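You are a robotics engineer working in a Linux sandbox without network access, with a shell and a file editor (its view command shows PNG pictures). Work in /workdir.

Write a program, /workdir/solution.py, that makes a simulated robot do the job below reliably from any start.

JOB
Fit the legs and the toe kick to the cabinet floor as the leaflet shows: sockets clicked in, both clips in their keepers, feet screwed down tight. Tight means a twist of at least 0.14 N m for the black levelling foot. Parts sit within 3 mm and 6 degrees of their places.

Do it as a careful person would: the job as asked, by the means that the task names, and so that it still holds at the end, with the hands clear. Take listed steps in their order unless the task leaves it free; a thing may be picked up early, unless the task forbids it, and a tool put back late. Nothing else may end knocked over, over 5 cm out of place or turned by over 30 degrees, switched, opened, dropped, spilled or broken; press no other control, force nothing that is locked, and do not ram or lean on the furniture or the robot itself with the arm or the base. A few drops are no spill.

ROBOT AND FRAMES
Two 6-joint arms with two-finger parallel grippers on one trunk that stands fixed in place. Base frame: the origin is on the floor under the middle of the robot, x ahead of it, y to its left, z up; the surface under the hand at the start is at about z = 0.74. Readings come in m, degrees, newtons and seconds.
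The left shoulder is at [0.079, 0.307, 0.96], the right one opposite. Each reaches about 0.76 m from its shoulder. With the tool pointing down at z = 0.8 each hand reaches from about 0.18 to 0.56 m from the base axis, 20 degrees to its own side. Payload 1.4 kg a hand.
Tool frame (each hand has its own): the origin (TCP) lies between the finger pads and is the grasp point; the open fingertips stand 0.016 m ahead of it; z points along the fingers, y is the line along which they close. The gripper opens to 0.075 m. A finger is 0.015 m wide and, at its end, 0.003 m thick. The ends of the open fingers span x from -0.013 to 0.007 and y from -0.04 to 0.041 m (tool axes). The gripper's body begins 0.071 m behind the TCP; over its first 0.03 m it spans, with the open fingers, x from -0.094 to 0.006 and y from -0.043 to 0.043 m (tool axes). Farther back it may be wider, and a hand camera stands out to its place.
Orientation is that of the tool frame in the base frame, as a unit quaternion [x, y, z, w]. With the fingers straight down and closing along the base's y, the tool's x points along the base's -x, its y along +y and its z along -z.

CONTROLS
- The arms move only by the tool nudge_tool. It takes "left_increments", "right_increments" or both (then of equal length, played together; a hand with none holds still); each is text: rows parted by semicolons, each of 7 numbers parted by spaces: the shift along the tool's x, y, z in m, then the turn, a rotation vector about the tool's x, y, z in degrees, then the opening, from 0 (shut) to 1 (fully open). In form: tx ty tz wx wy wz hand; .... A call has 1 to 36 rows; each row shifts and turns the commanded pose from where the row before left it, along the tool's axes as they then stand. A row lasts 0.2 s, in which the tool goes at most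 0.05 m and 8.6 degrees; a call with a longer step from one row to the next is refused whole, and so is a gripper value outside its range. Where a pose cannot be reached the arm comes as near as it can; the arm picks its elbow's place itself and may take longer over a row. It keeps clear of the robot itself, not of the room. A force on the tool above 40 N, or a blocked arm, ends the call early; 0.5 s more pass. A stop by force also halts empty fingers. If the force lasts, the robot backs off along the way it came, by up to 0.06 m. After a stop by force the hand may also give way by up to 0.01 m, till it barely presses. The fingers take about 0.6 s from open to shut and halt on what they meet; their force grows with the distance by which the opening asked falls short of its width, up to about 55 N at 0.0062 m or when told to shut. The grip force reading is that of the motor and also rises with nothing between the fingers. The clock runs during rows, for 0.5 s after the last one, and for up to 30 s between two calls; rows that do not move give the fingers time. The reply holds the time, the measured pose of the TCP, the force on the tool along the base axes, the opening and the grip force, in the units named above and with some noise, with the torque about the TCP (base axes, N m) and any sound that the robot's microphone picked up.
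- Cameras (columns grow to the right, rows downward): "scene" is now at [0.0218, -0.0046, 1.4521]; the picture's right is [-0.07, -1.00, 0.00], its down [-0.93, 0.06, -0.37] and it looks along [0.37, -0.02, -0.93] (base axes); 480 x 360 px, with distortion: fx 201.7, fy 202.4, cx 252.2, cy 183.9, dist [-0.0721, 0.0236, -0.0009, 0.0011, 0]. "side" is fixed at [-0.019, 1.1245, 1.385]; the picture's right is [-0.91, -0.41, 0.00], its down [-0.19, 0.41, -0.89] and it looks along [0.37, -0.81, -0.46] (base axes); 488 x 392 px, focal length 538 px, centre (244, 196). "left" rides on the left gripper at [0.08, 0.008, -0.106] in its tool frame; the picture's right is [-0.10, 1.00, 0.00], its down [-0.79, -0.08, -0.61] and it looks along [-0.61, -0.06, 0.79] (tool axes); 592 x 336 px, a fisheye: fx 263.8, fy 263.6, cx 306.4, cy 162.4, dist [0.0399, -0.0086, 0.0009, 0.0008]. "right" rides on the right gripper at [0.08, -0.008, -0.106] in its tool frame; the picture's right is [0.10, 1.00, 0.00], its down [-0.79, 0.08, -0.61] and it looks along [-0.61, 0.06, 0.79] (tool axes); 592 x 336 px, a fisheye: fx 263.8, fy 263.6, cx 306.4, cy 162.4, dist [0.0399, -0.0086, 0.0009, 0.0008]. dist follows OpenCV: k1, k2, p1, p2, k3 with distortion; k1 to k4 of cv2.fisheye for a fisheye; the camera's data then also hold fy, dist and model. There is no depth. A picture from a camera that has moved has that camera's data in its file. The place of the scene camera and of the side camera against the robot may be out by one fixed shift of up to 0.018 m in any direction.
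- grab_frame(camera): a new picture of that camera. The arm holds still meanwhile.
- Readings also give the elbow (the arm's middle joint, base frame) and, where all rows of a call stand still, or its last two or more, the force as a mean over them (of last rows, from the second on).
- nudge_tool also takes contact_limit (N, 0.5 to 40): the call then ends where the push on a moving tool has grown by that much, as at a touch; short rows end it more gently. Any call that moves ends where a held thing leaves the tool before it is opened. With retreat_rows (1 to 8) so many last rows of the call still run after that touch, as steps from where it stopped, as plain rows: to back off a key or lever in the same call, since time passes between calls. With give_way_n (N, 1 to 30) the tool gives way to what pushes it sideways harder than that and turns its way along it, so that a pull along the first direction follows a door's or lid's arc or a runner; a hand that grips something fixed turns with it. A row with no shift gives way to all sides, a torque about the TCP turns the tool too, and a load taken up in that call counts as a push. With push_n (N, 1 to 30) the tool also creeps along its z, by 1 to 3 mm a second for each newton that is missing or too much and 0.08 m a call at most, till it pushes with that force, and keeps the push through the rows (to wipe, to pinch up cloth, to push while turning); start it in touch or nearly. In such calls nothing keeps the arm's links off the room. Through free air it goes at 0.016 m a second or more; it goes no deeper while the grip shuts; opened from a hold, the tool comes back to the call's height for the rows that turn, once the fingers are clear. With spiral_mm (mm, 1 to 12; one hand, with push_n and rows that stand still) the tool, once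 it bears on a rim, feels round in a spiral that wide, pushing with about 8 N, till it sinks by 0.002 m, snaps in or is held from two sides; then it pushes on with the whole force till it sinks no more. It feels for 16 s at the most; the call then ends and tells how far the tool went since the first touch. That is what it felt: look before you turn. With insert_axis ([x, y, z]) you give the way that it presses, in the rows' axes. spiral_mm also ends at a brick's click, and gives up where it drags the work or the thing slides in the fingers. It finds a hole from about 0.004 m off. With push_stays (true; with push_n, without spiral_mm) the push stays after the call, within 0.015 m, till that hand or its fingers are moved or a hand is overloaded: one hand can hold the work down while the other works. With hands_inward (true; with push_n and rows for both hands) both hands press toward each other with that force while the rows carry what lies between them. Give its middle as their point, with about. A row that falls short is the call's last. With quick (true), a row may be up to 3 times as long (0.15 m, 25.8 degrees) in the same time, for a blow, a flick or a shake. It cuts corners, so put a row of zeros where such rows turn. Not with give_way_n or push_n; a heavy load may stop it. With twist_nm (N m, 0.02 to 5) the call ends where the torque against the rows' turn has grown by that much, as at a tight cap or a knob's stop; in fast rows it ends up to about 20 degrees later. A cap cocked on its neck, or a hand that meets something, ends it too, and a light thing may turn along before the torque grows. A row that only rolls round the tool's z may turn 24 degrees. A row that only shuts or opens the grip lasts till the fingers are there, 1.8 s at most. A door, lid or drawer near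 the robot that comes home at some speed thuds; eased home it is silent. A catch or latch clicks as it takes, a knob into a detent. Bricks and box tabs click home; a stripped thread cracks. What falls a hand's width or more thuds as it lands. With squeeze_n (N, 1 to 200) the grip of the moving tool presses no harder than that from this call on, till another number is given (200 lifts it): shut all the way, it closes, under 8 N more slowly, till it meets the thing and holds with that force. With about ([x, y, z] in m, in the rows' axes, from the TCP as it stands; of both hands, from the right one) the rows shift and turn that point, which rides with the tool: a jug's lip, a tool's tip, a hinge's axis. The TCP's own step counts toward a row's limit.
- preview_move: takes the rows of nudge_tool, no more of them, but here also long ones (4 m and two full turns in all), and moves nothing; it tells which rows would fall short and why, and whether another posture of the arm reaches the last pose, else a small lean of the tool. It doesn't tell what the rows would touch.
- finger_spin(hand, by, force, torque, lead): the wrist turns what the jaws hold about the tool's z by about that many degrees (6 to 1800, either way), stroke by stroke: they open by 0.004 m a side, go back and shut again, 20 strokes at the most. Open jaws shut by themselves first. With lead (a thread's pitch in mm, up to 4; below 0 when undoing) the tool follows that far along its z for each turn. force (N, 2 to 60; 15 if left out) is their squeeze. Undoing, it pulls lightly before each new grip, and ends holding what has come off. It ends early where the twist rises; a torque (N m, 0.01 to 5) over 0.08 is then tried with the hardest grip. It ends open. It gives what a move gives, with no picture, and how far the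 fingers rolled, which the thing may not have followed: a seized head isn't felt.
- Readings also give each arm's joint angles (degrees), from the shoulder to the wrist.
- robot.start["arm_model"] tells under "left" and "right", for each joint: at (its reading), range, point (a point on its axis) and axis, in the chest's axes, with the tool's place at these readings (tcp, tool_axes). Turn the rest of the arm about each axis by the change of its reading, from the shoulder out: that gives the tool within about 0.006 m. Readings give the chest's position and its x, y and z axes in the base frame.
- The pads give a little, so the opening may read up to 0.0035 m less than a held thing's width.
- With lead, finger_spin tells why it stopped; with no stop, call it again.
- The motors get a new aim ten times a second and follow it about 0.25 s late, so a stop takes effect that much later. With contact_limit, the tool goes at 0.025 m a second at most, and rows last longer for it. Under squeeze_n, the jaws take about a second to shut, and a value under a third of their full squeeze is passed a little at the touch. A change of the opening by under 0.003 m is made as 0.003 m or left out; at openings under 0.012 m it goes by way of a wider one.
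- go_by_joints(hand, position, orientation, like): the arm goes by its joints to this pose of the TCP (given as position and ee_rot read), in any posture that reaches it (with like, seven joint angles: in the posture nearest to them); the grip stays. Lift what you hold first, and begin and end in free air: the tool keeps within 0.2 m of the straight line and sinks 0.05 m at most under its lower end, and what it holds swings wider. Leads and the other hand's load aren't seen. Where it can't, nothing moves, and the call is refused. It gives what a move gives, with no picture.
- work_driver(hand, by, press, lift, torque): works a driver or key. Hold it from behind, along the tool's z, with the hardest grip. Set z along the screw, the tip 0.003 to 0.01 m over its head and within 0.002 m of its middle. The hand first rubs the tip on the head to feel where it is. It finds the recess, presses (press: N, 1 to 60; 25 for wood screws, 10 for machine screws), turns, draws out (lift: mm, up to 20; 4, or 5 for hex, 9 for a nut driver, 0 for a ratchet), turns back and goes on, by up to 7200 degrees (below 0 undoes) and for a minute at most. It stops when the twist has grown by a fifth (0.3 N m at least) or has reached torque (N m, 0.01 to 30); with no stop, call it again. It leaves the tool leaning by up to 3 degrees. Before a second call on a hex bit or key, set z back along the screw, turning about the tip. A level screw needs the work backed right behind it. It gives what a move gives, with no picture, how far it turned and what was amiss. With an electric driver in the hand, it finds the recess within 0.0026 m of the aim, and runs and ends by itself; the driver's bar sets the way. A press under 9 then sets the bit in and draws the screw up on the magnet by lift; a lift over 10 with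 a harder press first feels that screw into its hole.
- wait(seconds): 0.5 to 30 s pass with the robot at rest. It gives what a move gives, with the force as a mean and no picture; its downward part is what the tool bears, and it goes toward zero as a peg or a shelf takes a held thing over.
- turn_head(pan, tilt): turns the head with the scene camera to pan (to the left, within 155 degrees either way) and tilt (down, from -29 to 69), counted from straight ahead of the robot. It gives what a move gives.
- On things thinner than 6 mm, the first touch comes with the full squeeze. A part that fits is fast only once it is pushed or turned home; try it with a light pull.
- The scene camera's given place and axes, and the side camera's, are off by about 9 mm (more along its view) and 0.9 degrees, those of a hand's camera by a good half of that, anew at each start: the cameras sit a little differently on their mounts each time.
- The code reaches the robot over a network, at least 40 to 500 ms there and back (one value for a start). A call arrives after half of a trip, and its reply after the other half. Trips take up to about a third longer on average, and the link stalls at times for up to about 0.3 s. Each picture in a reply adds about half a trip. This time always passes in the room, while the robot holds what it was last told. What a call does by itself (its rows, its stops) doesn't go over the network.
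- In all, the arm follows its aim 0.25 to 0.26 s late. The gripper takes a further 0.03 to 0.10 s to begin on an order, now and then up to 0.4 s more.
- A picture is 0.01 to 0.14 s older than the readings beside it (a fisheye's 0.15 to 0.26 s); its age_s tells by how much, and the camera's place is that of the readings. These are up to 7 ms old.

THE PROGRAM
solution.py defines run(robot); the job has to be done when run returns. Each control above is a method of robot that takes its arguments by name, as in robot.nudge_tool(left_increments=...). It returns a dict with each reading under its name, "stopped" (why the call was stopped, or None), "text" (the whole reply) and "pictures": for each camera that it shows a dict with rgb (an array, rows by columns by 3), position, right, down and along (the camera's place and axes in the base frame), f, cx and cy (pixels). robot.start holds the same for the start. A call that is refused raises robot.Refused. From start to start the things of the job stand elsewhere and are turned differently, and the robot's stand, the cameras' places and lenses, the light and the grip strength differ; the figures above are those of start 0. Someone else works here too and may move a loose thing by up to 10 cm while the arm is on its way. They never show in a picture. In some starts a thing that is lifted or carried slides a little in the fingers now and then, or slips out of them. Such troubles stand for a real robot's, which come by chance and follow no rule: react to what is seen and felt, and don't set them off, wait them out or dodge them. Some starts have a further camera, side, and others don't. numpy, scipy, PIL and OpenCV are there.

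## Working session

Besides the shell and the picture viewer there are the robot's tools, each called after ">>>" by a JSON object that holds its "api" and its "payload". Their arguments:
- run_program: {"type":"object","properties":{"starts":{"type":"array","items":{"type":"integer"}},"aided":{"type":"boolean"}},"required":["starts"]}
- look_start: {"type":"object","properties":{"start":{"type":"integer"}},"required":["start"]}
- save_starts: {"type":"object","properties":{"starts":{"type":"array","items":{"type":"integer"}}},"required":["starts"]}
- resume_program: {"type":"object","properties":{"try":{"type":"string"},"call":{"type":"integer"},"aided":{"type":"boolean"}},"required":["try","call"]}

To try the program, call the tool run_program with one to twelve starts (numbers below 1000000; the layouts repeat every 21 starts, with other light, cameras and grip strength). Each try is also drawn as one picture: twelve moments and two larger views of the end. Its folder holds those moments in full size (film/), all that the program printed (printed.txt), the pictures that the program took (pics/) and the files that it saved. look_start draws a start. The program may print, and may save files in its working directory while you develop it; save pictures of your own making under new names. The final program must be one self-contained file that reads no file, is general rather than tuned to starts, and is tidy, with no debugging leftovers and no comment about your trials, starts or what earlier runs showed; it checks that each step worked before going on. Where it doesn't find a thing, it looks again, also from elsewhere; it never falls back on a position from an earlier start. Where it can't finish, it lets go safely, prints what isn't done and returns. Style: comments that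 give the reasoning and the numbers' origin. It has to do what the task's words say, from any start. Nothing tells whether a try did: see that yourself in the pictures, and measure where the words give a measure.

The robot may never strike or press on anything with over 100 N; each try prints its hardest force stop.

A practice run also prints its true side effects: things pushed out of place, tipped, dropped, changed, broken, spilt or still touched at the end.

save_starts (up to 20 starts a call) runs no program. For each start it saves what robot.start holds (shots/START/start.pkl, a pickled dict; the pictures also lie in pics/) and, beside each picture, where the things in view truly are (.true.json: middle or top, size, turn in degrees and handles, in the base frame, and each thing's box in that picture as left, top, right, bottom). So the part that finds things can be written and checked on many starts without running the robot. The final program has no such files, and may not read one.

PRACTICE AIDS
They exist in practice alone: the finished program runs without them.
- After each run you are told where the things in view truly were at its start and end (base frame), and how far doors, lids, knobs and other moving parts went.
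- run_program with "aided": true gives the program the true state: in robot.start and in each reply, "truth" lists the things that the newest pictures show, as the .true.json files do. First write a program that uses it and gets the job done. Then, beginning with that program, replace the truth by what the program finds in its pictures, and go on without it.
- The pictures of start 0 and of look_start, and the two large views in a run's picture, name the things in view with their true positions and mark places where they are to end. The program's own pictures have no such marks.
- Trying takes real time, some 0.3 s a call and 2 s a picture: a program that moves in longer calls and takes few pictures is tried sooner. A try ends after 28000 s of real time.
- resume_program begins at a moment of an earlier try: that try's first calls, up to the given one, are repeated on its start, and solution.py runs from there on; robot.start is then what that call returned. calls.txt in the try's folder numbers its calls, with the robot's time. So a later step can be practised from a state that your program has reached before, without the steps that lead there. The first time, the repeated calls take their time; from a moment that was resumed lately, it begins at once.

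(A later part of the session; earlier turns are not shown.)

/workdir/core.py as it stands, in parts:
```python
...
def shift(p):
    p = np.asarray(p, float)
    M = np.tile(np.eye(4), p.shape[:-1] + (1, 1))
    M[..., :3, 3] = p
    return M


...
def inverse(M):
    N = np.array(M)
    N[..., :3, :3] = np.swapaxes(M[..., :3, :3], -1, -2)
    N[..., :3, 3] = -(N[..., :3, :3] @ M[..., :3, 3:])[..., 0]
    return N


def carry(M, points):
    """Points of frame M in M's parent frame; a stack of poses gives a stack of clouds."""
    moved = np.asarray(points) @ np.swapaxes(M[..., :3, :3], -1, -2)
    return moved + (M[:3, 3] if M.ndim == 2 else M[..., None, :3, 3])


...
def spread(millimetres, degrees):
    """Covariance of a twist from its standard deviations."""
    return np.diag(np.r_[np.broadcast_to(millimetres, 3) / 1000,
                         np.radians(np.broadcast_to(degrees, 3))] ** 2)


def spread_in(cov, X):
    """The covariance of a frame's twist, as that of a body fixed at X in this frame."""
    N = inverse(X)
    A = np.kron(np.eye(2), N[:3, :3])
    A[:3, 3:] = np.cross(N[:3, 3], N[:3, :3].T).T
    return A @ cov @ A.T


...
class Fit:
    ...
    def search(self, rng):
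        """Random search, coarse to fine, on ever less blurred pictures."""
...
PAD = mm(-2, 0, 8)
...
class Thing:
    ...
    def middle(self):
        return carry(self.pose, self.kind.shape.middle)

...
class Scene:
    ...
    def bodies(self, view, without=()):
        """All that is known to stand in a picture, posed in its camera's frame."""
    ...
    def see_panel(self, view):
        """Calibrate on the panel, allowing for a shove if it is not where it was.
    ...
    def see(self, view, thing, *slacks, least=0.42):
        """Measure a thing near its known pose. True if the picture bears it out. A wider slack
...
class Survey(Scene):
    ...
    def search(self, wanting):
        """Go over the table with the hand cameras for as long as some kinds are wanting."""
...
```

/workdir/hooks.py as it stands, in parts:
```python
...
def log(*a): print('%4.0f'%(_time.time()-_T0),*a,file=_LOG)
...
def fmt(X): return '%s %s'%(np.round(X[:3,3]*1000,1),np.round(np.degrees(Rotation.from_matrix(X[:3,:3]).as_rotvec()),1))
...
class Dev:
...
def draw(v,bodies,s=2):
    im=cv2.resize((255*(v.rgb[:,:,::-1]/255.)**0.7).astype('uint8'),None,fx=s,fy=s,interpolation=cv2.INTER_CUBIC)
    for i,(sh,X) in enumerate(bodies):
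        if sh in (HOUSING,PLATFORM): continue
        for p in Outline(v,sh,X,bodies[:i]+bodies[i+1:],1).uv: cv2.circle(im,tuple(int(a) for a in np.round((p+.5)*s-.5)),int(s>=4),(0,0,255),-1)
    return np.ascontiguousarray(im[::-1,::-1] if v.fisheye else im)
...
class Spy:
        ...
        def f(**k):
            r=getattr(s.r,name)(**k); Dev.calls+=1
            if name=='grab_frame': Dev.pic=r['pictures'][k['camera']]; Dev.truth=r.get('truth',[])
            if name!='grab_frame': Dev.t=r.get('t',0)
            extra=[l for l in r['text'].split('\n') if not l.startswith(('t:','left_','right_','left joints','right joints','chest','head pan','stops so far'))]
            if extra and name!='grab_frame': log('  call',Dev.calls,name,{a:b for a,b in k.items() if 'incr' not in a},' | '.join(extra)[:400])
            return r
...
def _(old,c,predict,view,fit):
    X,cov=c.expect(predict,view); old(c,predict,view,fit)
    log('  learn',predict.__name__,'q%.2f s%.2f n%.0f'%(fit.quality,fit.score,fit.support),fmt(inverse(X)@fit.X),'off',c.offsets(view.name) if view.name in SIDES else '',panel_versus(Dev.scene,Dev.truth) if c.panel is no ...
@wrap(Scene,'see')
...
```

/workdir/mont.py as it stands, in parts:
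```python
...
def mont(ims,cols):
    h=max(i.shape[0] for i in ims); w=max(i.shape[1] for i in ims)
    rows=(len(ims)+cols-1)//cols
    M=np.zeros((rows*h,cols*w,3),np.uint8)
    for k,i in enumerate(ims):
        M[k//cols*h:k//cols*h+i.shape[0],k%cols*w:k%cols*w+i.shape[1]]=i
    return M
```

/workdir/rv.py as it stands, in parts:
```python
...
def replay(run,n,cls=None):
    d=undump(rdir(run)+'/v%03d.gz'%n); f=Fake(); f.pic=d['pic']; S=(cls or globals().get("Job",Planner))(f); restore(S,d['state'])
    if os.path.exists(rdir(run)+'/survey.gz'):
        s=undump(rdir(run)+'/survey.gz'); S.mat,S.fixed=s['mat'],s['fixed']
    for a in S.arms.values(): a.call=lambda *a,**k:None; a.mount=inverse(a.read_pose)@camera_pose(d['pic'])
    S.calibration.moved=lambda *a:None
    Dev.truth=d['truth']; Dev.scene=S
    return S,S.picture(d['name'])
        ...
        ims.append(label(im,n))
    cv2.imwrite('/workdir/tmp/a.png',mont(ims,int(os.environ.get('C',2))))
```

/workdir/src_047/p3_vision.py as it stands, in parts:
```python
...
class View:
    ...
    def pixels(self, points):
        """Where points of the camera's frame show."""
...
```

```bash
cd /workdir; cat src/p3_vision.py | sed -n 150,336p; cat > t58.py <<'E'
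from rv import *
import rv; rv.log=lambda *a:None
ims=[]
for run,n in (('047_start110',126),('047_start105',16)):
    S,v=replay(run,n); S.see_panel(v); t=S.arms[v.name].load; X0,c0=t.X.copy(),t.cov.copy()
    for sl in (spread((0.5, 0.3, 0.5), (0.5, 1, 0.5)), spread((4, 1, 4), (3, 12, 3))):
        t.X,t.cov=X0.copy(),c0.copy()
        S.see(v,t,spread_in(sl,shift(-PAD)@t.X)); f=Dev.last; print(run,'q%.2f s%.2f n%.0f'%(f.quality,f.score,f.support),fmt(inverse(X0)@t.X))
        im=draw(v,S.bodies(v),4); c=v.pixels(carry(inverse(v.pose),t.middle[None]))[0]; x,y=(np.array(v.size)-c)*4; x=int(x);y=int(y)
        ims.append(np.ascontiguousarray(im[y-220:y+220,x-300:x+300]))
cv2.imwrite('tmp/a.png',mont(ims,2))
E
python3 t58.py
```

```text
        rays = view.rays(np.vstack([uv + across / 4, uv - across / 4]))
        depth, stuff, who, normal = (a.reshape((2, len(uv)) + a.shape[1:])
                                     for a in cast([(shape, X), *others], rays))
        distance = norm(points)
        pixel = distance / view.focal[0]
        same = stuff[0] == stuff[1]
        seen = (depth.min(0) > distance - 4 * pixel) \
            & ((who == 0) & (np.abs(depth - distance) < 6 * pixel)).any(0) \
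            & ~(same & ((normal[0] * normal[1]).sum(-1) > 0.9) & (np.ptp(depth, axis=0) < 0.004))
        # What stands in front is not known exactly, so keep some pixels clear of it.
        k = np.flatnonzero(seen)
        around = np.vstack([uv[k] + clear * v[k] for v in (across, -across, along, -along)])
        seen[k] = cast(others, view.rays(around))[0].reshape(4, -1).min(0) > distance[k] - 0.004

        # Against the unknown background the shape's own colour has to end; between two known
        # stuffs the tone has to step their way; at a crease any step will do, but counts less.
        contrast = (TONES[stuff[0]] - TONES[stuff[1]]) * TONE_WEIGHT
        self.inward = ((who[1] < 0).astype(float) - (who[0] < 0))[seen]
        self.own = ((who[0] == 0).astype(float) - (who[1] == 0))[seen]
        self.signed = (norm(contrast) > 0.55)[seen] & (self.inward == 0)
        self.contrast = unit(contrast)[seen]
        self.weight = weight[seen] * np.where(self.signed | (self.inward != 0), 1, 0.4)
        self.uv, self.across, self.local = uv[seen], across[seen], local[seen]
        # How each point moves in the picture with a twist of the shape.
        slide = np.stack([view.pixels(points[seen] + 1e-5 * axis) - self.uv for axis in R.T], -1) / 1e-5
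        self.motion = np.concatenate([slide, np.cross(self.local[:, None], slide)], -1)
        self.normal_motion = np.einsum("ni,nik->nk", self.across, self.motion)

    def evidence(self, steps, some=slice(None)):
        """How well steps of the four layers, across the edge, suit the points."""
        size = norm(steps[..., :3])
        signed = 1.5 * (steps[..., :3] * self.contrast[some]).sum(-1) - 0.5 * size
        inward = self.inward[some]
        return np.where(inward != 0, size * np.clip(3 * steps[..., 3] * inward, 0, 1),
                        np.where(self.signed[some], np.maximum(signed, 0), size))

    def snap(self, view, shape, reach):
        """Offset to the best edge within reach of each point, and its strength from 0 to 1."""
        at = np.arange(-reach - 1, reach + 1.01, 0.25)
        uv = self.uv + at[:, None, None] * self.across
        along = self.across[:, ::-1] * [1, -1]

        def steps(image):
            profile = sum(lookup(image, uv + k * along) for k in (-1, 0, 1)) / 3
            return profile[8:] - profile[:-8]

        at, e = at[4:-4, None], self.evidence(steps(view.layers(shape, 0)))
        peak = np.zeros(e.shape, bool)
        peak[1:-1] = (e[1:-1] >= e[:-2]) & (e[1:-1] > e[2:])
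        value = peak * e / (e + 0.15) * np.exp(-0.5 * (at / reach) ** 2)
        best = value.argmax(0), np.arange(len(self.uv))
        # The logarithm pulls an edge to its dark side, so the place comes from plain values.
        plain = steps(view.rgb)
        plain = (plain * unit(plain[best])).sum(-1) * (np.abs(at - at[best[0], 0]) < 1.01)
        top = np.maximum(plain - 0.7 * plain.max(0), 0) + 1e-9
        offset = (top * at).sum(0) / top.sum(0) - ROUNDED * self.own
        return offset, (value[best] > 0) * e[best] ** 2 / (e[best] ** 2 + 0.012)


class Fit:
    """The pose X (camera frame) near a guess at which a shape's outline suits the picture.

    Quality is the share of the outline that lies on edges, support that share's length in
    points, info the inverse covariance that the picture alone gives.
    """

    def __init__(self, view, shape, guess, cov, others=(), clear=2, seed=0):
        self.view, self.shape, self.guess, self.cov = view, shape, guess, cov
        self.others, self.clear = others, clear
        values, vectors = np.linalg.eigh(cov)
        # The search runs in z, which is counted in standard deviations of the guess.
        self.scale = vectors * np.sqrt(np.maximum(values, 0))
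        self.quality = self.support = self.score = 0
        self.info = np.zeros((6, 6))
        if self.move(np.zeros(6)) and self.search(np.random.default_rng(seed)):
            self.refine()

    def move(self, z):
        self.z, self.X = z, self.guess @ twist(self.scale @ z)
        self.outline = Outline(self.view, self.shape, self.X, self.others, self.clear)
        return len(self.outline.uv) >= 10

    def search(self, rng):
        """Random search, coarse to fine, on ever less blurred pictures."""
        o = self.outline
        moves = o.normal_motion @ self.scale
        values, axes = np.linalg.eigh(moves.T @ (moves * o.weight[:, None]) / o.weight.sum())
        pixels = np.sqrt(np.maximum(values, 1e-9))
        reach, count = 1.3 * pixels[-1], 800
        while reach > 1:
            o = self.outline
            blur = float(np.clip(np.round(reach / 2) / 2, 1, 4))
            image = self.view.layers(self.shape, blur)
            some = slice(None, None, 1 + len(o.uv) // 150)
            motion, side = (o.motion[some] @ self.scale).reshape(-1, 6).T, blur * o.across[some]

            def value(dz):
                uv = o.uv[some] + (dz @ motion).reshape(len(dz), -1, 2)
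                e = o.evidence(lookup(image, uv + side) - lookup(image, uv - side), some)
                return (e / (e + 0.25)) @ o.weight[some] / o.weight[some].sum() \
                    - 0.004 * ((self.z + dz) ** 2).sum(1)

            width = np.minimum(1.2, reach / pixels) * (pixels > blur / 2)
            tries = np.vstack([np.zeros(6), rng.normal(size=(count, 6)) * width @ axes.T])
            for narrow in (1, 0.5):
                best = tries[np.argsort(-value(tries))[:6]]
                near = rng.normal(size=(180, 6)) * np.minimum(width, narrow * blur / pixels) @ axes.T
                tries = np.vstack([best, np.repeat(best, 30, 0) + near])
            if not self.move(self.z + tries[value(tries).argmax()]):
                return False
            reach, count = reach / 3, 250
        return True

    def refine(self):
        """Robust least squares on the distances to the nearest edges."""
        for reach in (2.5, 1.75, 1.75):
            o = self.outline
            offset, strength = o.snap(self.view, self.shape, reach)
            moves, dz = o.normal_motion @ self.scale, np.zeros(6)
            for width in (1.5, 1, 0.7, 0.7):
                w = 1.5 * o.weight * strength / (1 + ((offset - moves @ dz) / width) ** 2) ** 2
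                dz = np.linalg.solve(moves.T @ (moves * w[:, None]) + np.eye(6),
                                     moves.T @ (w * offset) - self.z)
            if reach < 2 and np.abs(moves @ dz).max() < 0.4:
                self.z = self.z + dz
                self.X = self.guess @ twist(self.scale @ self.z)
                break
            if not self.move(self.z + dz):
                return
        self.support = o.weight @ (strength * np.exp(-0.5 * ((offset - moves @ dz) / 0.8) ** 2))
        self.quality = self.support / o.weight.sum()
        self.score = self.quality - 0.003 * self.z @ self.z
        self.info = o.normal_motion.T @ (o.normal_motion * w[:, None])

    def colours(self):
        """Of the pixels that the shape should cover: the share that has its colours, the share
        that nothing hides, and how much of their shading its faces explain."""
        view, shape = self.view, self.shape
        uv = np.argwhere(view.silhouette(shape, self.X))[:, ::-1]
        uv = uv[view.inside(uv)]
        uv = uv[::1 + len(uv) // 900]
        rays = view.rays(uv.astype(float))
        depth, stuff, who, normal = cast([(shape, self.X)], rays)
        seen = (who == 0) & (depth < cast(self.others, rays)[0] + 0.002)
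        if seen.sum() < 8:
            return 0, 0, 0
        classes, tone = (layer[uv[seen, 1], uv[seen, 0]] for layer in (view.classes.transpose(1, 2, 0), view.tone))
        # Only where the shape has several stuffs does it matter which lies where.
        right = np.where(stuff[seen] == WOOD, classes[:, WOOD] + 0.4 * classes[:, BROWN],
                         classes @ shape.looks - shape.looks[WOOD] * classes[:, WOOD])
        # Pixels on the outline are mixed with the background and say nothing of the shading.
        pure = (right > 0.9) & (cv2.erode(view.silhouette(shape, self.X), disc(2))[uv[seen, 1], uv[seen, 0]] > 0)
        faces, light = np.c_[normal[seen][pure], np.ones(pure.sum())], tone[pure, 0]
        shading = 1 - (light - faces @ np.linalg.lstsq(faces, light, rcond=None)[0]).var() / (light.var() + 1e-4) \
            if pure.sum() > 30 else 0
        return right.mean(), seen.sum() / (who == 0).sum(), shading

    def scanned(self, changes):
        """This fit, or a better one after one of some changes to its pose: those that move too
        little of the outline for the search to notice. It has to gain some edge points."""
        def gain(change):
            outline = Outline(self.view, self.shape, self.X @ change, self.others, self.clear)
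            if len(outline.uv) < 10:
                return -np.inf
            offset, strength = outline.snap(self.view, self.shape, 1.75)
            return outline.weight @ (strength * np.exp(-0.5 * (offset / 0.8) ** 2) - 0.4)

        if not len(changes):
            return self
        best = max(changes, key=gain)
        if gain(best) < gain(LEVEL) + 1:
            return self
        fit = Fit(self.view, self.shape, self.X @ best, self.cov / 4, self.others, self.clear)
        fit.cov = self.cov
        return fit if fit.quality > self.quality - 0.03 else self

    def narrowed(self):
        """What is left of the guess's covariance; neighbouring points share their errors."""
        return np.linalg.solve(self.cov @ self.info / 3 + np.eye(6), self.cov)


def best_fit(view, shape, guess, cov, others=(), clear=2, enough=0.62):
    """A fit that is repeated with other random draws unless it is plainly good."""
    fits = []
    while len(fits) < 3 and not (fits and max(f.score for f in fits) > enough):
        fits.append(Fit(view, shape, guess, cov, others, clear, seed=len(fits)))
    return max(fits, key=lambda f: f.score)
047_start110 q0.67 s0.66 n81 [-0.4  0.5 -1.4] [ 0.2 -0.7  0.1]
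047_start110 q0.55 s0.54 n52 [ 5.6 -0.4  0.6] [ -2.2 -17.8   0. ]
047_start105 q0.48 s0.47 n46 [ 1.3 -1.  -2.8] [-1.8  0.   0.7]
047_start105 q0.59 s0.57 n76 [-10.4   6.   -2.2] [-0.3  2.1  0.2]
```

View /workdir/tmp/a.png

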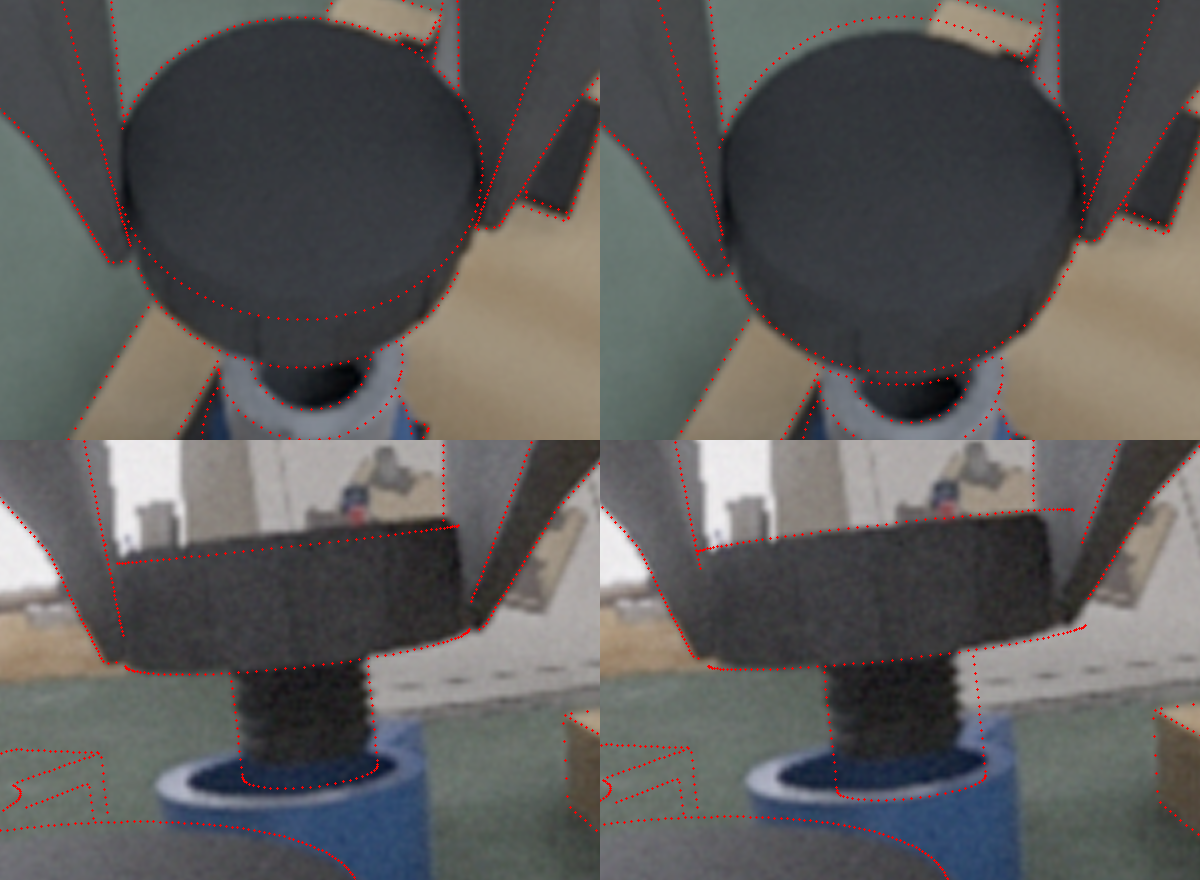

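```bash
cd /workdir; cat > st.py <<'E'
import sys,glob,re
for d in sorted(glob.glob(f'/workdir/runs/{sys.argv[1]}*')):
    L=[re.sub(' +',' ',l.strip()) for l in open(d+'/log.txt')]; out=[]; cur=None
    for l in L:
        m=re.match(r'\d+ == STEP (\w+)',l)
        if m:
            cur=dict(k=m[1],w=0,lean='',st=0,res='',tr='',g=0); out.append(cur)
        if cur is None: continue
        m=re.search(r'plan .*-> lean(\d+).*final',l)
        if m: cur['lean']=m[1]
        if '>> grasped' in l: cur['g']+=1; cur['w']=0
        if '>> watch' in l: cur['w']+=1
        if 'TROUBLE' in l: cur['tr']='!'
        m=re.search(r'== result.*TRUE \[(.*)\] (y\S+) (t\d+)',l)
        if m and cur['k'] in('toe','clip'): cur['res']='('+','.join('%.0f'%(float(x)-(2 if cur['k']=='toe' and i==1 else 0)) for i,x in enumerate(m[1].split()))+m[2]+')'
    print(d[-12:],' '.join('%s%s%s:%d%s%s'%(c['k'][0].upper(),c['lean'],'*'*(c['g']-1),max(c['w']-1,0),c['tr'],c['res']) for c in out))
E
python3 st.py 047; grep -h "check_board" runs/047*/log.txt | sed 's/  */ /g' | cut -c1-120
```

```text
047_start105 S30*:2 S22:1 S30:7! S30:2 S0*:1 L37:1 L22:1 L15:1 L7:1 T7*:1(2,-0,-0y-0) C:0! C15*:1(1,1,0y-0) T:0(2,-0,-0y-0) C:0! C:0! C:0! C:0! C:0!
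047_start106 S22:1 S7*:1 S30:1 S0*:1 L22:1 L30:1 L37:1 L7*:1 T0:0! T:0! T:0! T:0! T:0! T:0! T:0!
047_start107 S0:1 S7:1 S0*:1 S22:1 L7:1 L8:1 L30:1 L8*:1 T7:1(0,4,-0y0) C15:1(0,2,1y0) T7:1(0,2,-0y0) C:0(-1,2,0y0) C22:1(0,1,0y0) T:0(0,2,-0y0) F0:1 F22:1 F0:1 F7:1! F:0! F:0! F:0! F:0! F:0! F:0!
047_start108 S15:1 S15*:1 S0*:1 S0*:1 L15:1 L15:1 L30:1 L30:1 T7*:1(2,-0,-0y-0) C8:1(1,-1,0y1) T:0(2,-0,-0y-0) C7*:1(0,-0,0y1) T:0(2,-0,-0y-0) F22*:1 F15:1 F0:1 F30:1
047_start109 S37:1 S7:1 S15:1 S0*:1 L22:1 L15:1 L7:1 L7*:1 T0***:1(-0,-1,-0y-0) C22:1(-0,-1,0y-0) T:0(0,-1,-0y-0) C7*:1(-0,0,0y-0) T:0(0,-1,-0y-0) F30:1 F30:1 F7:1 F0*:1
047_start110 S22**:1 S30*:1 S0*:1 S7*:2 L22:1 L30:1 L7:1 L15*:1 T8:1(2,-0,-0y-0) C0*:1! T:0(2,-0,-0y-1) C7:1(0,-0,0y-0) T:0(2,-0,-0y-1) C7*:1(2,0,0y-1) T:0(2,-0,-0y-1) F30:1 F30*:1 F0:2! F0:1 F30:1
047_start111 S22:1 S30:1 S0:1 S0*:1 L22:1 L7:1 L15:1 L30:1 T0:1(2,0,-0y0) C22:1(1,-1,0y2) T:0(2,0,-0y0) C0*:1(1,1,0y2) T:0(2,0,-0y0) F22*:1 F23:1 F30:1 F0*:1
047_start119 S15*:1 S30:1 S0*:1 S8*:1 L15*:1 L22:1 L22:1 L30:1 T30:0! T30:0! T38:1! T38:0! T38:0!
 706 >> check_board [-2.7 -0.1 0.1] [-0.4 -0. -0. ] TRUE [-1.6 2.4 -0.5] y-0 t0
 745 >> check_board [ 0. -0.5 0. ] [-0.4 -0. -0.1] TRUE [ 1.5 1.6 -0.5] y-0 t0
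 836 >> check_board [-0.2 -0.5 -0.1] [-0.5 0. -0.1] TRUE [ 1.5 1.6 -0.5] y-0 t0
 528 >> check_board [ 0.5 1.2 -0.1] [-0.2 -0. -0.1] TRUE [ 0.2 5.8 -0.5] y0 t0
 578 >> check_board [0.5 1.1 0.2] [ 0.1 -0. -0.2] TRUE [0.4 4.8 0.5] y0 t1
 635 >> check_board [ 0.1 0.2 -0.2] [-0.1 -0. 0.3] TRUE [ 0.3 3.8 -0.5] y0 t0
 694 >> check_board [ 0.2 0.1 -0.2] [-0.1 -0. 0.3] TRUE [ 0.3 3.8 -0.5] y0 t0
 537 >> check_board [ 1.1 -0.9 0.9] [-0.4 -0. -0.1] TRUE [ 2. 1.8 -0.5] y-0 t0
 599 >> check_board [ 1.3 -0.9 0.8] [-0.4 -0.1 -0.1] TRUE [ 2. 1.8 -0.5] y-0 t0
 666 >> check_board [ 1.5 -0.9 1. ] [-0.4 -0.1 -0.1] TRUE [ 2. 1.8 -0.5] y-0 t0
 550 >> check_board [-0.7 -1.1 0.8] [-0.5 -0.2 0.3] TRUE [-1. 0.7 -0.5] y-0 t0
 584 >> check_board [-2.8 -0.9 0.7] [-0.5 -0.2 0.1] TRUE [-2.1 0.7 -0.5] y-0 t0
 624 >> check_board [-0. -0.8 0.7] [-0.6 -0.2 0.1] TRUE [-0. 0.8 -0.5] y-0 t0
 671 >> check_board [ 0.6 -0.9 0.9] [-0.6 -0.2 0.1] TRUE [ 0.2 0.8 -0.5] y-0 t0
 752 >> check_board [-0.1 -0.9 0.7] [-0.5 -0.3 0.1] TRUE [ 0.1 0.8 -0.5] y-0 t0
 721 >> check_board [ 0. -0.2 0.1] [-0.5 -0. -0.1] TRUE [ 1.8 1.8 -0.5] y-0 t0
 849 >> check_board [ 0.1 -0.2 0.1] [-0.4 0.1 -0.1] TRUE [ 1.8 1.8 -0.5] y-1 t0
 904 >> check_board [ 0.3 -0.1 0.1] [-0.5 0. -0.1] TRUE [ 1.7 1.8 -0.5] y-1 t0
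1003 >> check_board [ 0.3 -0.2 0.1] [-0.5 0. -0.1] TRUE [ 1.7 1.8 -0.5] y-1 t0
 476 >> check_board [ 2.1 -0.8 0.5] [-0.4 -0.1 -0.2] TRUE [ 2.5 2.1 -0.5] y0 t0
 531 >> check_board [ 2. -0.8 0.7] [-0.3 -0.1 -0.2] TRUE [ 2.5 2.1 -0.5] y0 t0
 627 >> check_board [ 1.6 -0.1 -0.2] [-0.2 0.1 -0.2] TRUE [ 2.5 2.1 -0.5] y0 t0
 769 >> check_board [ 5.6 -1.4 -0.2] [-0.2 -0.1 0. ] TRUE [ 6.2 1. -0.5] y0 t0
```

```bash
cd /workdir && wc -l src/* && cat src/p1_geometry.py src/p2_shapes.py
```

```text
   194 src/p1_geometry.py
   189 src/p2_shapes.py
   336 src/p3_vision.py
   149 src/p4_kinds.py
   523 src/p5_world.py
   227 src/p6_arm.py
   108 src/p7_survey.py
   282 src/p8_plan.py
   661 src/p9_job.py
  2669 total
"""Fit sockets, legs, toe kick, clips and feet to a cabinet floor panel.

The joints are soft and their readings are off by degrees, while the fits leave a millimetre or
two. So every pose that matters is measured in a hand camera, by laying the outline of a solid
model on the picture: the part before it is taken, the part in the fingers, and its seat. The
panel, whose holes make a good target, calibrates arms and cameras as the work goes on.

Lengths are in metres, angles in degrees (twists: radians), poses are 4 x 4 matrices.
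"""
import copy
import itertools

import cv2
import numpy as np
from scipy.spatial import ConvexHull, cKDTree
from scipy.spatial.transform import Rotation

cv2.setNumThreads(1)

TABLE = 0.74
UP = np.array([0.0, 0.0, 1.0])
LEVEL = np.eye(4)


class Trouble(Exception):
    """A step went wrong; the message says what was seen or felt."""


# ---------------------------------------------------------------------------------- geometry

def mm(*values):
    return np.array(values, float) / 1000


def norm(v):
    return np.linalg.norm(v, axis=-1)


def unit(v):
    return v / (norm(v)[..., None] + 1e-12)


def shift(p):
    p = np.asarray(p, float)
    M = np.tile(np.eye(4), p.shape[:-1] + (1, 1))
    M[..., :3, 3] = p
    return M


def rot(axis, degrees):
    """Turn about the x, y or z axis (0, 1, 2); an array of angles gives a stack."""
    a = np.radians(degrees)
    i, j = (axis + 1) % 3, (axis + 2) % 3
    M = np.tile(np.eye(4), np.shape(a) + (1, 1))
    M[..., i, i] = M[..., j, j] = np.cos(a)
    M[..., j, i] = np.sin(a)
    M[..., i, j] = -np.sin(a)
    return M


def inverse(M):
    N = np.array(M)
    N[..., :3, :3] = np.swapaxes(M[..., :3, :3], -1, -2)
    N[..., :3, 3] = -(N[..., :3, :3] @ M[..., :3, 3:])[..., 0]
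    return N


def carry(M, points):
    """Points of frame M in M's parent frame; a stack of poses gives a stack of clouds."""
    moved = np.asarray(points) @ np.swapaxes(M[..., :3, :3], -1, -2)
    return moved + (M[:3, 3] if M.ndim == 2 else M[..., None, :3, 3])


def twist(d):
    """The pose of a small motion: three shifts, then a rotation vector."""
    M = shift(d[:3])
    M[:3, :3] = cv2.Rodrigues(np.array(d[3:], float))[0]
    return M


def untwist(M):
    return np.r_[M[:3, 3], Rotation.from_matrix(M[:3, :3]).as_rotvec()]


def gap(A, B):
    """Distance and angle between two poses."""
    d = untwist(inverse(A) @ B)
    return norm(d[:3]), np.degrees(norm(d[3:]))


def between(A, B, count):
    """Poses on the straight way from A to B, without A."""
    d = untwist(inverse(A) @ B)
    return [A @ twist(d * k / count) for k in range(1, count + 1)]


def spread(millimetres, degrees):
    """Covariance of a twist from its standard deviations."""
    return np.diag(np.r_[np.broadcast_to(millimetres, 3) / 1000,
                         np.radians(np.broadcast_to(degrees, 3))] ** 2)


def spread_in(cov, X):
    """The covariance of a frame's twist, as that of a body fixed at X in this frame."""
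    N = inverse(X)
    A = np.kron(np.eye(2), N[:3, :3])
    A[:3, 3:] = np.cross(N[:3, 3], N[:3, :3].T).T
    return A @ cov @ A.T


def upright(X):
    """The level frame at X's origin that has the base's axes, seen from X."""
    return inverse(X) @ shift(X[:3, 3])


def tilt(X):
    return np.degrees(np.arccos(np.clip(X[..., 2, 2], -1, 1)))


# -------------------------------------------------------------------------------- kinematics
# Link lengths and ranges are those of robot.start["arm_model"]. The six joints that move are
# counted alike for both arms: azimuth, shoulder, elbow, wrist pitch, wrist yaw and roll.

SIDES = {"left": 1, "right": -1}
UPPER_ARM, FOREARM, WRIST_LINK = 0.264, np.hypot(0.245, 0.06), 0.074
ELBOW_KINK = np.degrees(np.arctan2(0.06, 0.245))
WRIST_TO_TCP = np.array([0.044, 0.0, 0.1663])
# The elbow keeps 10 degrees from straight, where the arm's readings are not to be trusted.
JOINT_LOW = np.array([-148, -88, ELBOW_KINK + 10, -88, -88, -118])
JOINT_HIGH = np.array([148, 118, 175, 88, 88, 118])
DOWN = rot(1, 180)


def shoulder(side):
    return np.array([0.06, 0.3 * side, 0.96])


def hand_pose(point, heading, pitch):
    """Tool at a point, fingers down and then swung up by pitch toward the heading."""
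    return shift(point) @ rot(2, heading) @ rot(1, -np.asarray(pitch)) @ DOWN


def arm_chain(side, q):
    """Elbow, wrist pitch axis, wrist centre and tool pose for joint angles q."""
    q = np.asarray(q, float)
    pitch = 180 - q[..., 1:4].sum(-1)
    a = np.radians(np.stack([q[..., 1], q[..., 1] + q[..., 2] - ELBOW_KINK, 180 - pitch], -1))
    links = np.array([UPPER_ARM, FOREARM, WRIST_LINK])
    out, up = 0.02 + np.cumsum(links * np.sin(a), -1), np.cumsum(links * np.cos(a), -1)
    azimuth = np.radians(q[..., :1])
    points = shoulder(side) + np.stack([out * np.cos(azimuth), out * np.sin(azimuth), up], -1)
    tool = (shift(points[..., 2, :]) @ rot(2, q[..., 0]) @ rot(1, -pitch) @ rot(0, q[..., 4])
            @ rot(2, q[..., 5]) @ DOWN @ shift(WRIST_TO_TCP))
    return points, tool


def tool_at(side, q):
    return arm_chain(side, q)[1]


def joints_for(side, M):
    """Elbow-up joint angles for tool poses; the elbow reads under its range when out of reach."""
    R = M[..., :3, :3]
    w = M[..., :3, 3] - R @ WRIST_TO_TCP - shoulder(side)
    azimuth = np.arctan2(w[..., 1], w[..., 0])
    c, s = np.cos(azimuth)[..., None], np.sin(azimuth)[..., None]
    ahead, across = c * R[..., 0, :] + s * R[..., 1, :], c * R[..., 1, :] - s * R[..., 0, :]
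    pitch = np.arctan2(ahead[..., 2], -R[..., 2, 2])
    out = norm(w[..., :2]) - 0.02 - WRIST_LINK * np.sin(pitch)
    up = w[..., 2] + WRIST_LINK * np.cos(pitch)
    cosine = (out ** 2 + up ** 2 - UPPER_ARM ** 2 - FOREARM ** 2) / (2 * UPPER_ARM * FOREARM)
    bend = np.arccos(np.clip(cosine, -1, 1))
    lift = np.arctan2(out, up) - np.arctan2(FOREARM * np.sin(bend),
                                            UPPER_ARM + FOREARM * np.cos(bend))
    elbow = bend + np.radians(ELBOW_KINK) - np.maximum(cosine - 1, 0)
    return np.degrees(np.stack([azimuth, lift, elbow, np.pi - pitch - lift - elbow,
                                np.arcsin(np.clip(across[..., 2], -1, 1)),
                                np.arctan2(-across[..., 0], across[..., 1])], -1))


def joint_room(q):
    """Degrees to the nearest end of a range. The last degrees of the elbow add no reach,
    so they count less."""
    room = np.minimum(q - JOINT_LOW, JOINT_HIGH - q)
    return (room * [1, 1, 0.4, 1, 1, 1]).min(-1)


def jacobian(side, q, point):
    """Shift of a point of the tool and turn of the tool (base axes) for a radian of each joint."""
    M = tool_at(side, q)
    moved = tool_at(side, q + np.degrees(1e-5) * np.eye(6))
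    turned = moved[:, :3, :3] @ M[:3, :3].T
    return np.vstack([(carry(moved, [point])[:, 0] - carry(M, point)).T,
                      turned[:, 2, 1], turned[:, 0, 2], turned[:, 1, 0]]) / 1e-5


# ------------------------------------------------------------------------------------ solids
# Each solid can be hit by rays and can list the edges that it shows to an eye.

MAT, WOOD, BLACK, GREY, BLUE, BROWN, WHITE, FINGER = range(8)


def line(a, b, step):
    count = max(1, int(norm(b - a) / step))
    return a + np.outer((np.arange(count) + 0.5) / count, b - a), np.tile(unit(b - a), (count, 1))


def circle(centre, radius, step, u=np.eye(3)[0], v=np.eye(3)[1]):
    a = np.linspace(0, 2 * np.pi, max(12, int(2 * np.pi * radius / step)), endpoint=False)[:, None]
    return centre + radius * (np.cos(a) * u + np.sin(a) * v), np.cos(a) * v - np.sin(a) * u


class Convex:
    def __init__(self, corners, stuff):
        hull = ConvexHull(corners)
        faces = hull.equations
        self.stuff = stuff
        self.planes = faces[np.unique(faces.round(5) + 0.0, axis=0, return_index=True)[1]]
        self.lines = [corners[np.intersect1d(hull.simplices[i], hull.simplices[j])]
                      for i in range(len(faces)) for j in hull.neighbors[i]
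                      if i < j and faces[i, :3] @ faces[j, :3] < 0.97]
        # Points along the edges too, as the fisheye bends long ones.
        self.points = np.vstack([corners] + [line(a, b, 0.03)[0] for a, b in self.lines])

    def hit(self, eye, rays):
        slope = rays @ self.planes[:, :3].T
        slope[np.abs(slope) < 1e-9] = 1e-9
        t = -(self.planes[:, :3] @ eye + self.planes[:, 3]) / slope
        entries = np.where(slope < 0, t, -np.inf)
        entry = entries.max(1)
        struck = (entry > 0) & (entry < np.where(slope > 0, t, np.inf).min(1))
        return np.where(struck, entry, np.inf), self.planes[entries.argmax(1), :3]

    def edges(self, eye, step):
        return [line(a, b, step) for a, b in self.lines]


def box(x, y, z, stuff):
    """A box between pairs of bounds in mm."""
    return Convex(mm(*itertools.product(x, y, z)), stuff)


class Tube:
    """An upright cylinder, perhaps with a bore (mm)."""

    def __init__(self, xy, radius, z, stuff, bore=0):
        self.centre, self.z, self.stuff = mm(*xy, 0), mm(*z), stuff
        self.radius, self.bore = mm(radius, bore)
        self.points = np.vstack([circle(self.centre + h * UP, self.radius, 0.007)[0]
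                                 for h in self.z])

    def hit(self, eye, rays):
        eye = eye - self.centre
        t = (self.z[int(eye[2] > self.z[1])] - eye[2]) / (rays[:, 2] + 1e-12)
        off = norm(eye[:2] + t[:, None] * rays[:, :2])
        t = np.where((t > 0) & (off <= self.radius) & (off >= self.bore), t, np.inf)
        normal = np.tile(np.sign(eye[2] - self.z[1]) * UP, (len(rays), 1))
        a, b = (rays[:, :2] ** 2).sum(1) + 1e-12, rays[:, :2] @ eye[:2]
        for radius, side in ((self.radius, -1), (self.bore, 1))[:1 + (self.bore > 0)]:
            square = b * b - a * (eye[:2] @ eye[:2] - radius ** 2)
            wall = (side * np.sqrt(np.maximum(square, 0)) - b) / a
            p = eye + wall[:, None] * rays
            m = (square > 0) & (wall > 0) & (wall < t) & (p[:, 2] >= self.z[0]) \
                & (p[:, 2] <= self.z[1])
            t[m], normal[m] = wall[m], -side * p[m] * [1, 1, 0] / radius
        return t, normal

    def edges(self, eye, step):
        ends = self.centre + np.outer(self.z, UP)
        if self.z[1] - self.z[0] < 0.001:
            return [circle(ends[1], self.radius, step)]
        found = [circle(end, self.radius, step) for end in ends]
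        if self.bore:
            found += [circle(end, self.bore, step) for end in ends]
        v = (eye - self.centre)[:2]
        if norm(v) > self.radius:
            for a in np.arctan2(v[1], v[0]) + np.array([1, -1]) * np.arccos(self.radius / norm(v)):
                found.append(line(*(ends + self.radius * np.array([np.cos(a), np.sin(a), 0])), step))
        return found


class Ball:
    def __init__(self, centre, radius, stuff):
        self.centre, self.radius, self.stuff = mm(*centre), radius / 1000, stuff
        self.points = self.centre + self.radius * np.vstack([np.eye(3), -np.eye(3)])

    def hit(self, eye, rays):
        eye = eye - self.centre
        b = rays @ eye
        square = b * b - eye @ eye + self.radius ** 2
        t = -b - np.sqrt(np.maximum(square, 0))
        return np.where((square > 0) & (t > 0), t, np.inf), (eye + t[:, None] * rays) / self.radius

    def edges(self, eye, step):
        w = unit(eye - self.centre)
        u = unit(np.cross(w, [0.01, 0.02, 1]))
        return [circle(self.centre, self.radius, step, u, np.cross(w, u))]


class Shape:
    """Solids that belong together. Looks gives how far each colour class speaks for it."""

    def __init__(self, solids, looks):
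        self.solids = solids
        self.looks = np.array([looks.get(k, 0) for k in range(FINGER)], np.float32)
        self.points = np.vstack([s.points for s in solids])
        self.middle = (self.points.min(0) + self.points.max(0)) / 2
        self.radius = norm(self.points - self.middle).max()


def cast(bodies, rays):
    """Distance, stuff, body number and normal of what rays from the origin meet first."""
    depth, normal = np.full(len(rays), 9.0), -rays
    stuff, who = np.full(len(rays), MAT), np.full(len(rays), -1)
    for i, (shape, X) in enumerate(bodies):
        c = carry(X, shape.middle)
        near = np.flatnonzero(c @ c - np.maximum(rays @ c, 0) ** 2 < shape.radius ** 2
                              if c @ c > shape.radius ** 2 else np.ones(len(rays)))
        if len(near):
            eye, local = inverse(X)[:3, 3], rays[near] @ X[:3, :3]
            for solid in shape.solids:
                t, n = solid.hit(eye, local)
                m = t < depth[near]
                j = near[m]
                depth[j], stuff[j], who[j], normal[j] = t[m], solid.stuff, i, n[m] @ X[:3, :3].T
    return depth, stuff, who, normal


# ------------------------------------------------------------------------------------- parts
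# Sizes in mm, measured in close pictures. Origins: the panel's top, the underside of the
# socket's plate, and the lower end of leg, foot, clip and board, each as it is when fitted.

PANEL_THICKNESS = 0.018
SOCKET_PLACES = [(x, y) for y in (80, -45) for x in (-130, 130)]
DARK = {BLACK: 1, BROWN: 0.7, GREY: 0.6}

# The long edge on the toe kick's side has a dark band.
PANEL = Shape([box((-190, 190), (-119.5, 120), (-18, 0), WOOD),
               box((-190, 190), (-120, -119.5), (-18, -0.05), BLACK)]
              + [Tube((x + peg, y), 4.5, (-0.5, 0.05), BLACK)
                 for x, y in SOCKET_PLACES for peg in (-24, 24)], {WOOD: 1})
SOCKET = Shape([box((-34.8, 34.8), (-21.8, 21.8), (0, 4.5), BLACK)]
               + [box(*sides[::order], (4.5, 22), BLACK) for order in (1, -1)
                  for sides in (((-21, 21), (13.2, 21)), ((-21, 21), (-21, -13.2)))]
               + [Tube((x, 0), 4, (-7, 0), BLACK) for x in (-24, 24)]
               + [Ball((x, 0, -7), 4, BLACK) for x in (-24, 24)], DARK)
LEG = Shape([box((-11, 11), (-11, 11), (0, 16), GREY), Tube((0, 0), 15.9, (16, 77.7), GREY, 10.4)],
            {GREY: 1, BLACK: 0.6, WHITE: 0.3})
FOOT = Shape([Tube((0, 0), 9.3, (0, 17.5), BLACK), Tube((0, 0), 23.3, (17.5, 31.3), BLACK)], DARK)
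CLIP = Shape([Tube((0, 0), 21.3, (0, 20), BLUE, 16.5), box((-10.2, 10.2), (-42.8, -18), (15.5, 20), BLUE),
              box((-10.2, 10.2), (-42.8, -38.5), (0, 15.5), BLUE)], {BLUE: 1})
KEEPERS = mm((-130, 14, 0), (130, 14, 0))
# Brown front and top, bare back with a loop, the keeper, for each front leg.
BOARD = Shape([box((-190, 190), (-7.3, 7.8), (0, 84.5), WOOD),
               box((-190, 190), (-7.8, -7.3), (0, 85), BROWN),
               box((-190, 190), (-7.8, 7.8), (84.5, 85), BROWN)]
              + [box(np.add(x, span), y, (18, 32), BLACK) for x in (-130, 130)
                 for span, y in (((-14, 14), (7.8, 10.5)), ((-14, 14), (18, 20.5)),
                                 ((-14, -11.5), (8, 20)), ((11.5, 14), (8, 20)))],
              {BROWN: 1, BLACK: 0.8, WOOD: 1})

# A finger is a wedge: (z, back x, front x, thickness) of its sections, in the tool frame.
FINGER_SECTIONS = [(16.5, 2, 4, 3.4), (12.5, -9.5, 4.4, 3.8), (-13, -26, 7, 6.5),
                   (-45, -47, 10.3, 16), (-57, -62, 11.5, 20), (-66, -92, 12, 21)]


def finger(side, sections):
    rings = [[(x, side * y, z) for x in (back, front) for y in (0, thick)]
             for z, back, front, thick in sections]
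    return [Convex(mm(*itertools.chain(*rings[k:k + 3])), FINGER)
            for k in range(0, len(rings) - 1, 2)]


HAND_LOOKS = {BLACK: 1, GREY: 1, BROWN: 0.7}
FINGERS = {side: Shape(finger(side, FINGER_SECTIONS[:5]), HAND_LOOKS) for side in (1, -1)}
# Wider than the real housing: what lies near its outline is left out of all fits.
HOUSING = Shape([box((-94, 14), (-68, 68), (-130, -53), FINGER)], HAND_LOOKS)


def finger_pair(width):
    """Both fingers as one shape, to find the camera's place on its mount."""
    return Shape([Convex(s.points + [0, side * width / 2, 0], FINGER)
                  for side in FINGERS for s in FINGERS[side].solids], HAND_LOOKS)
```

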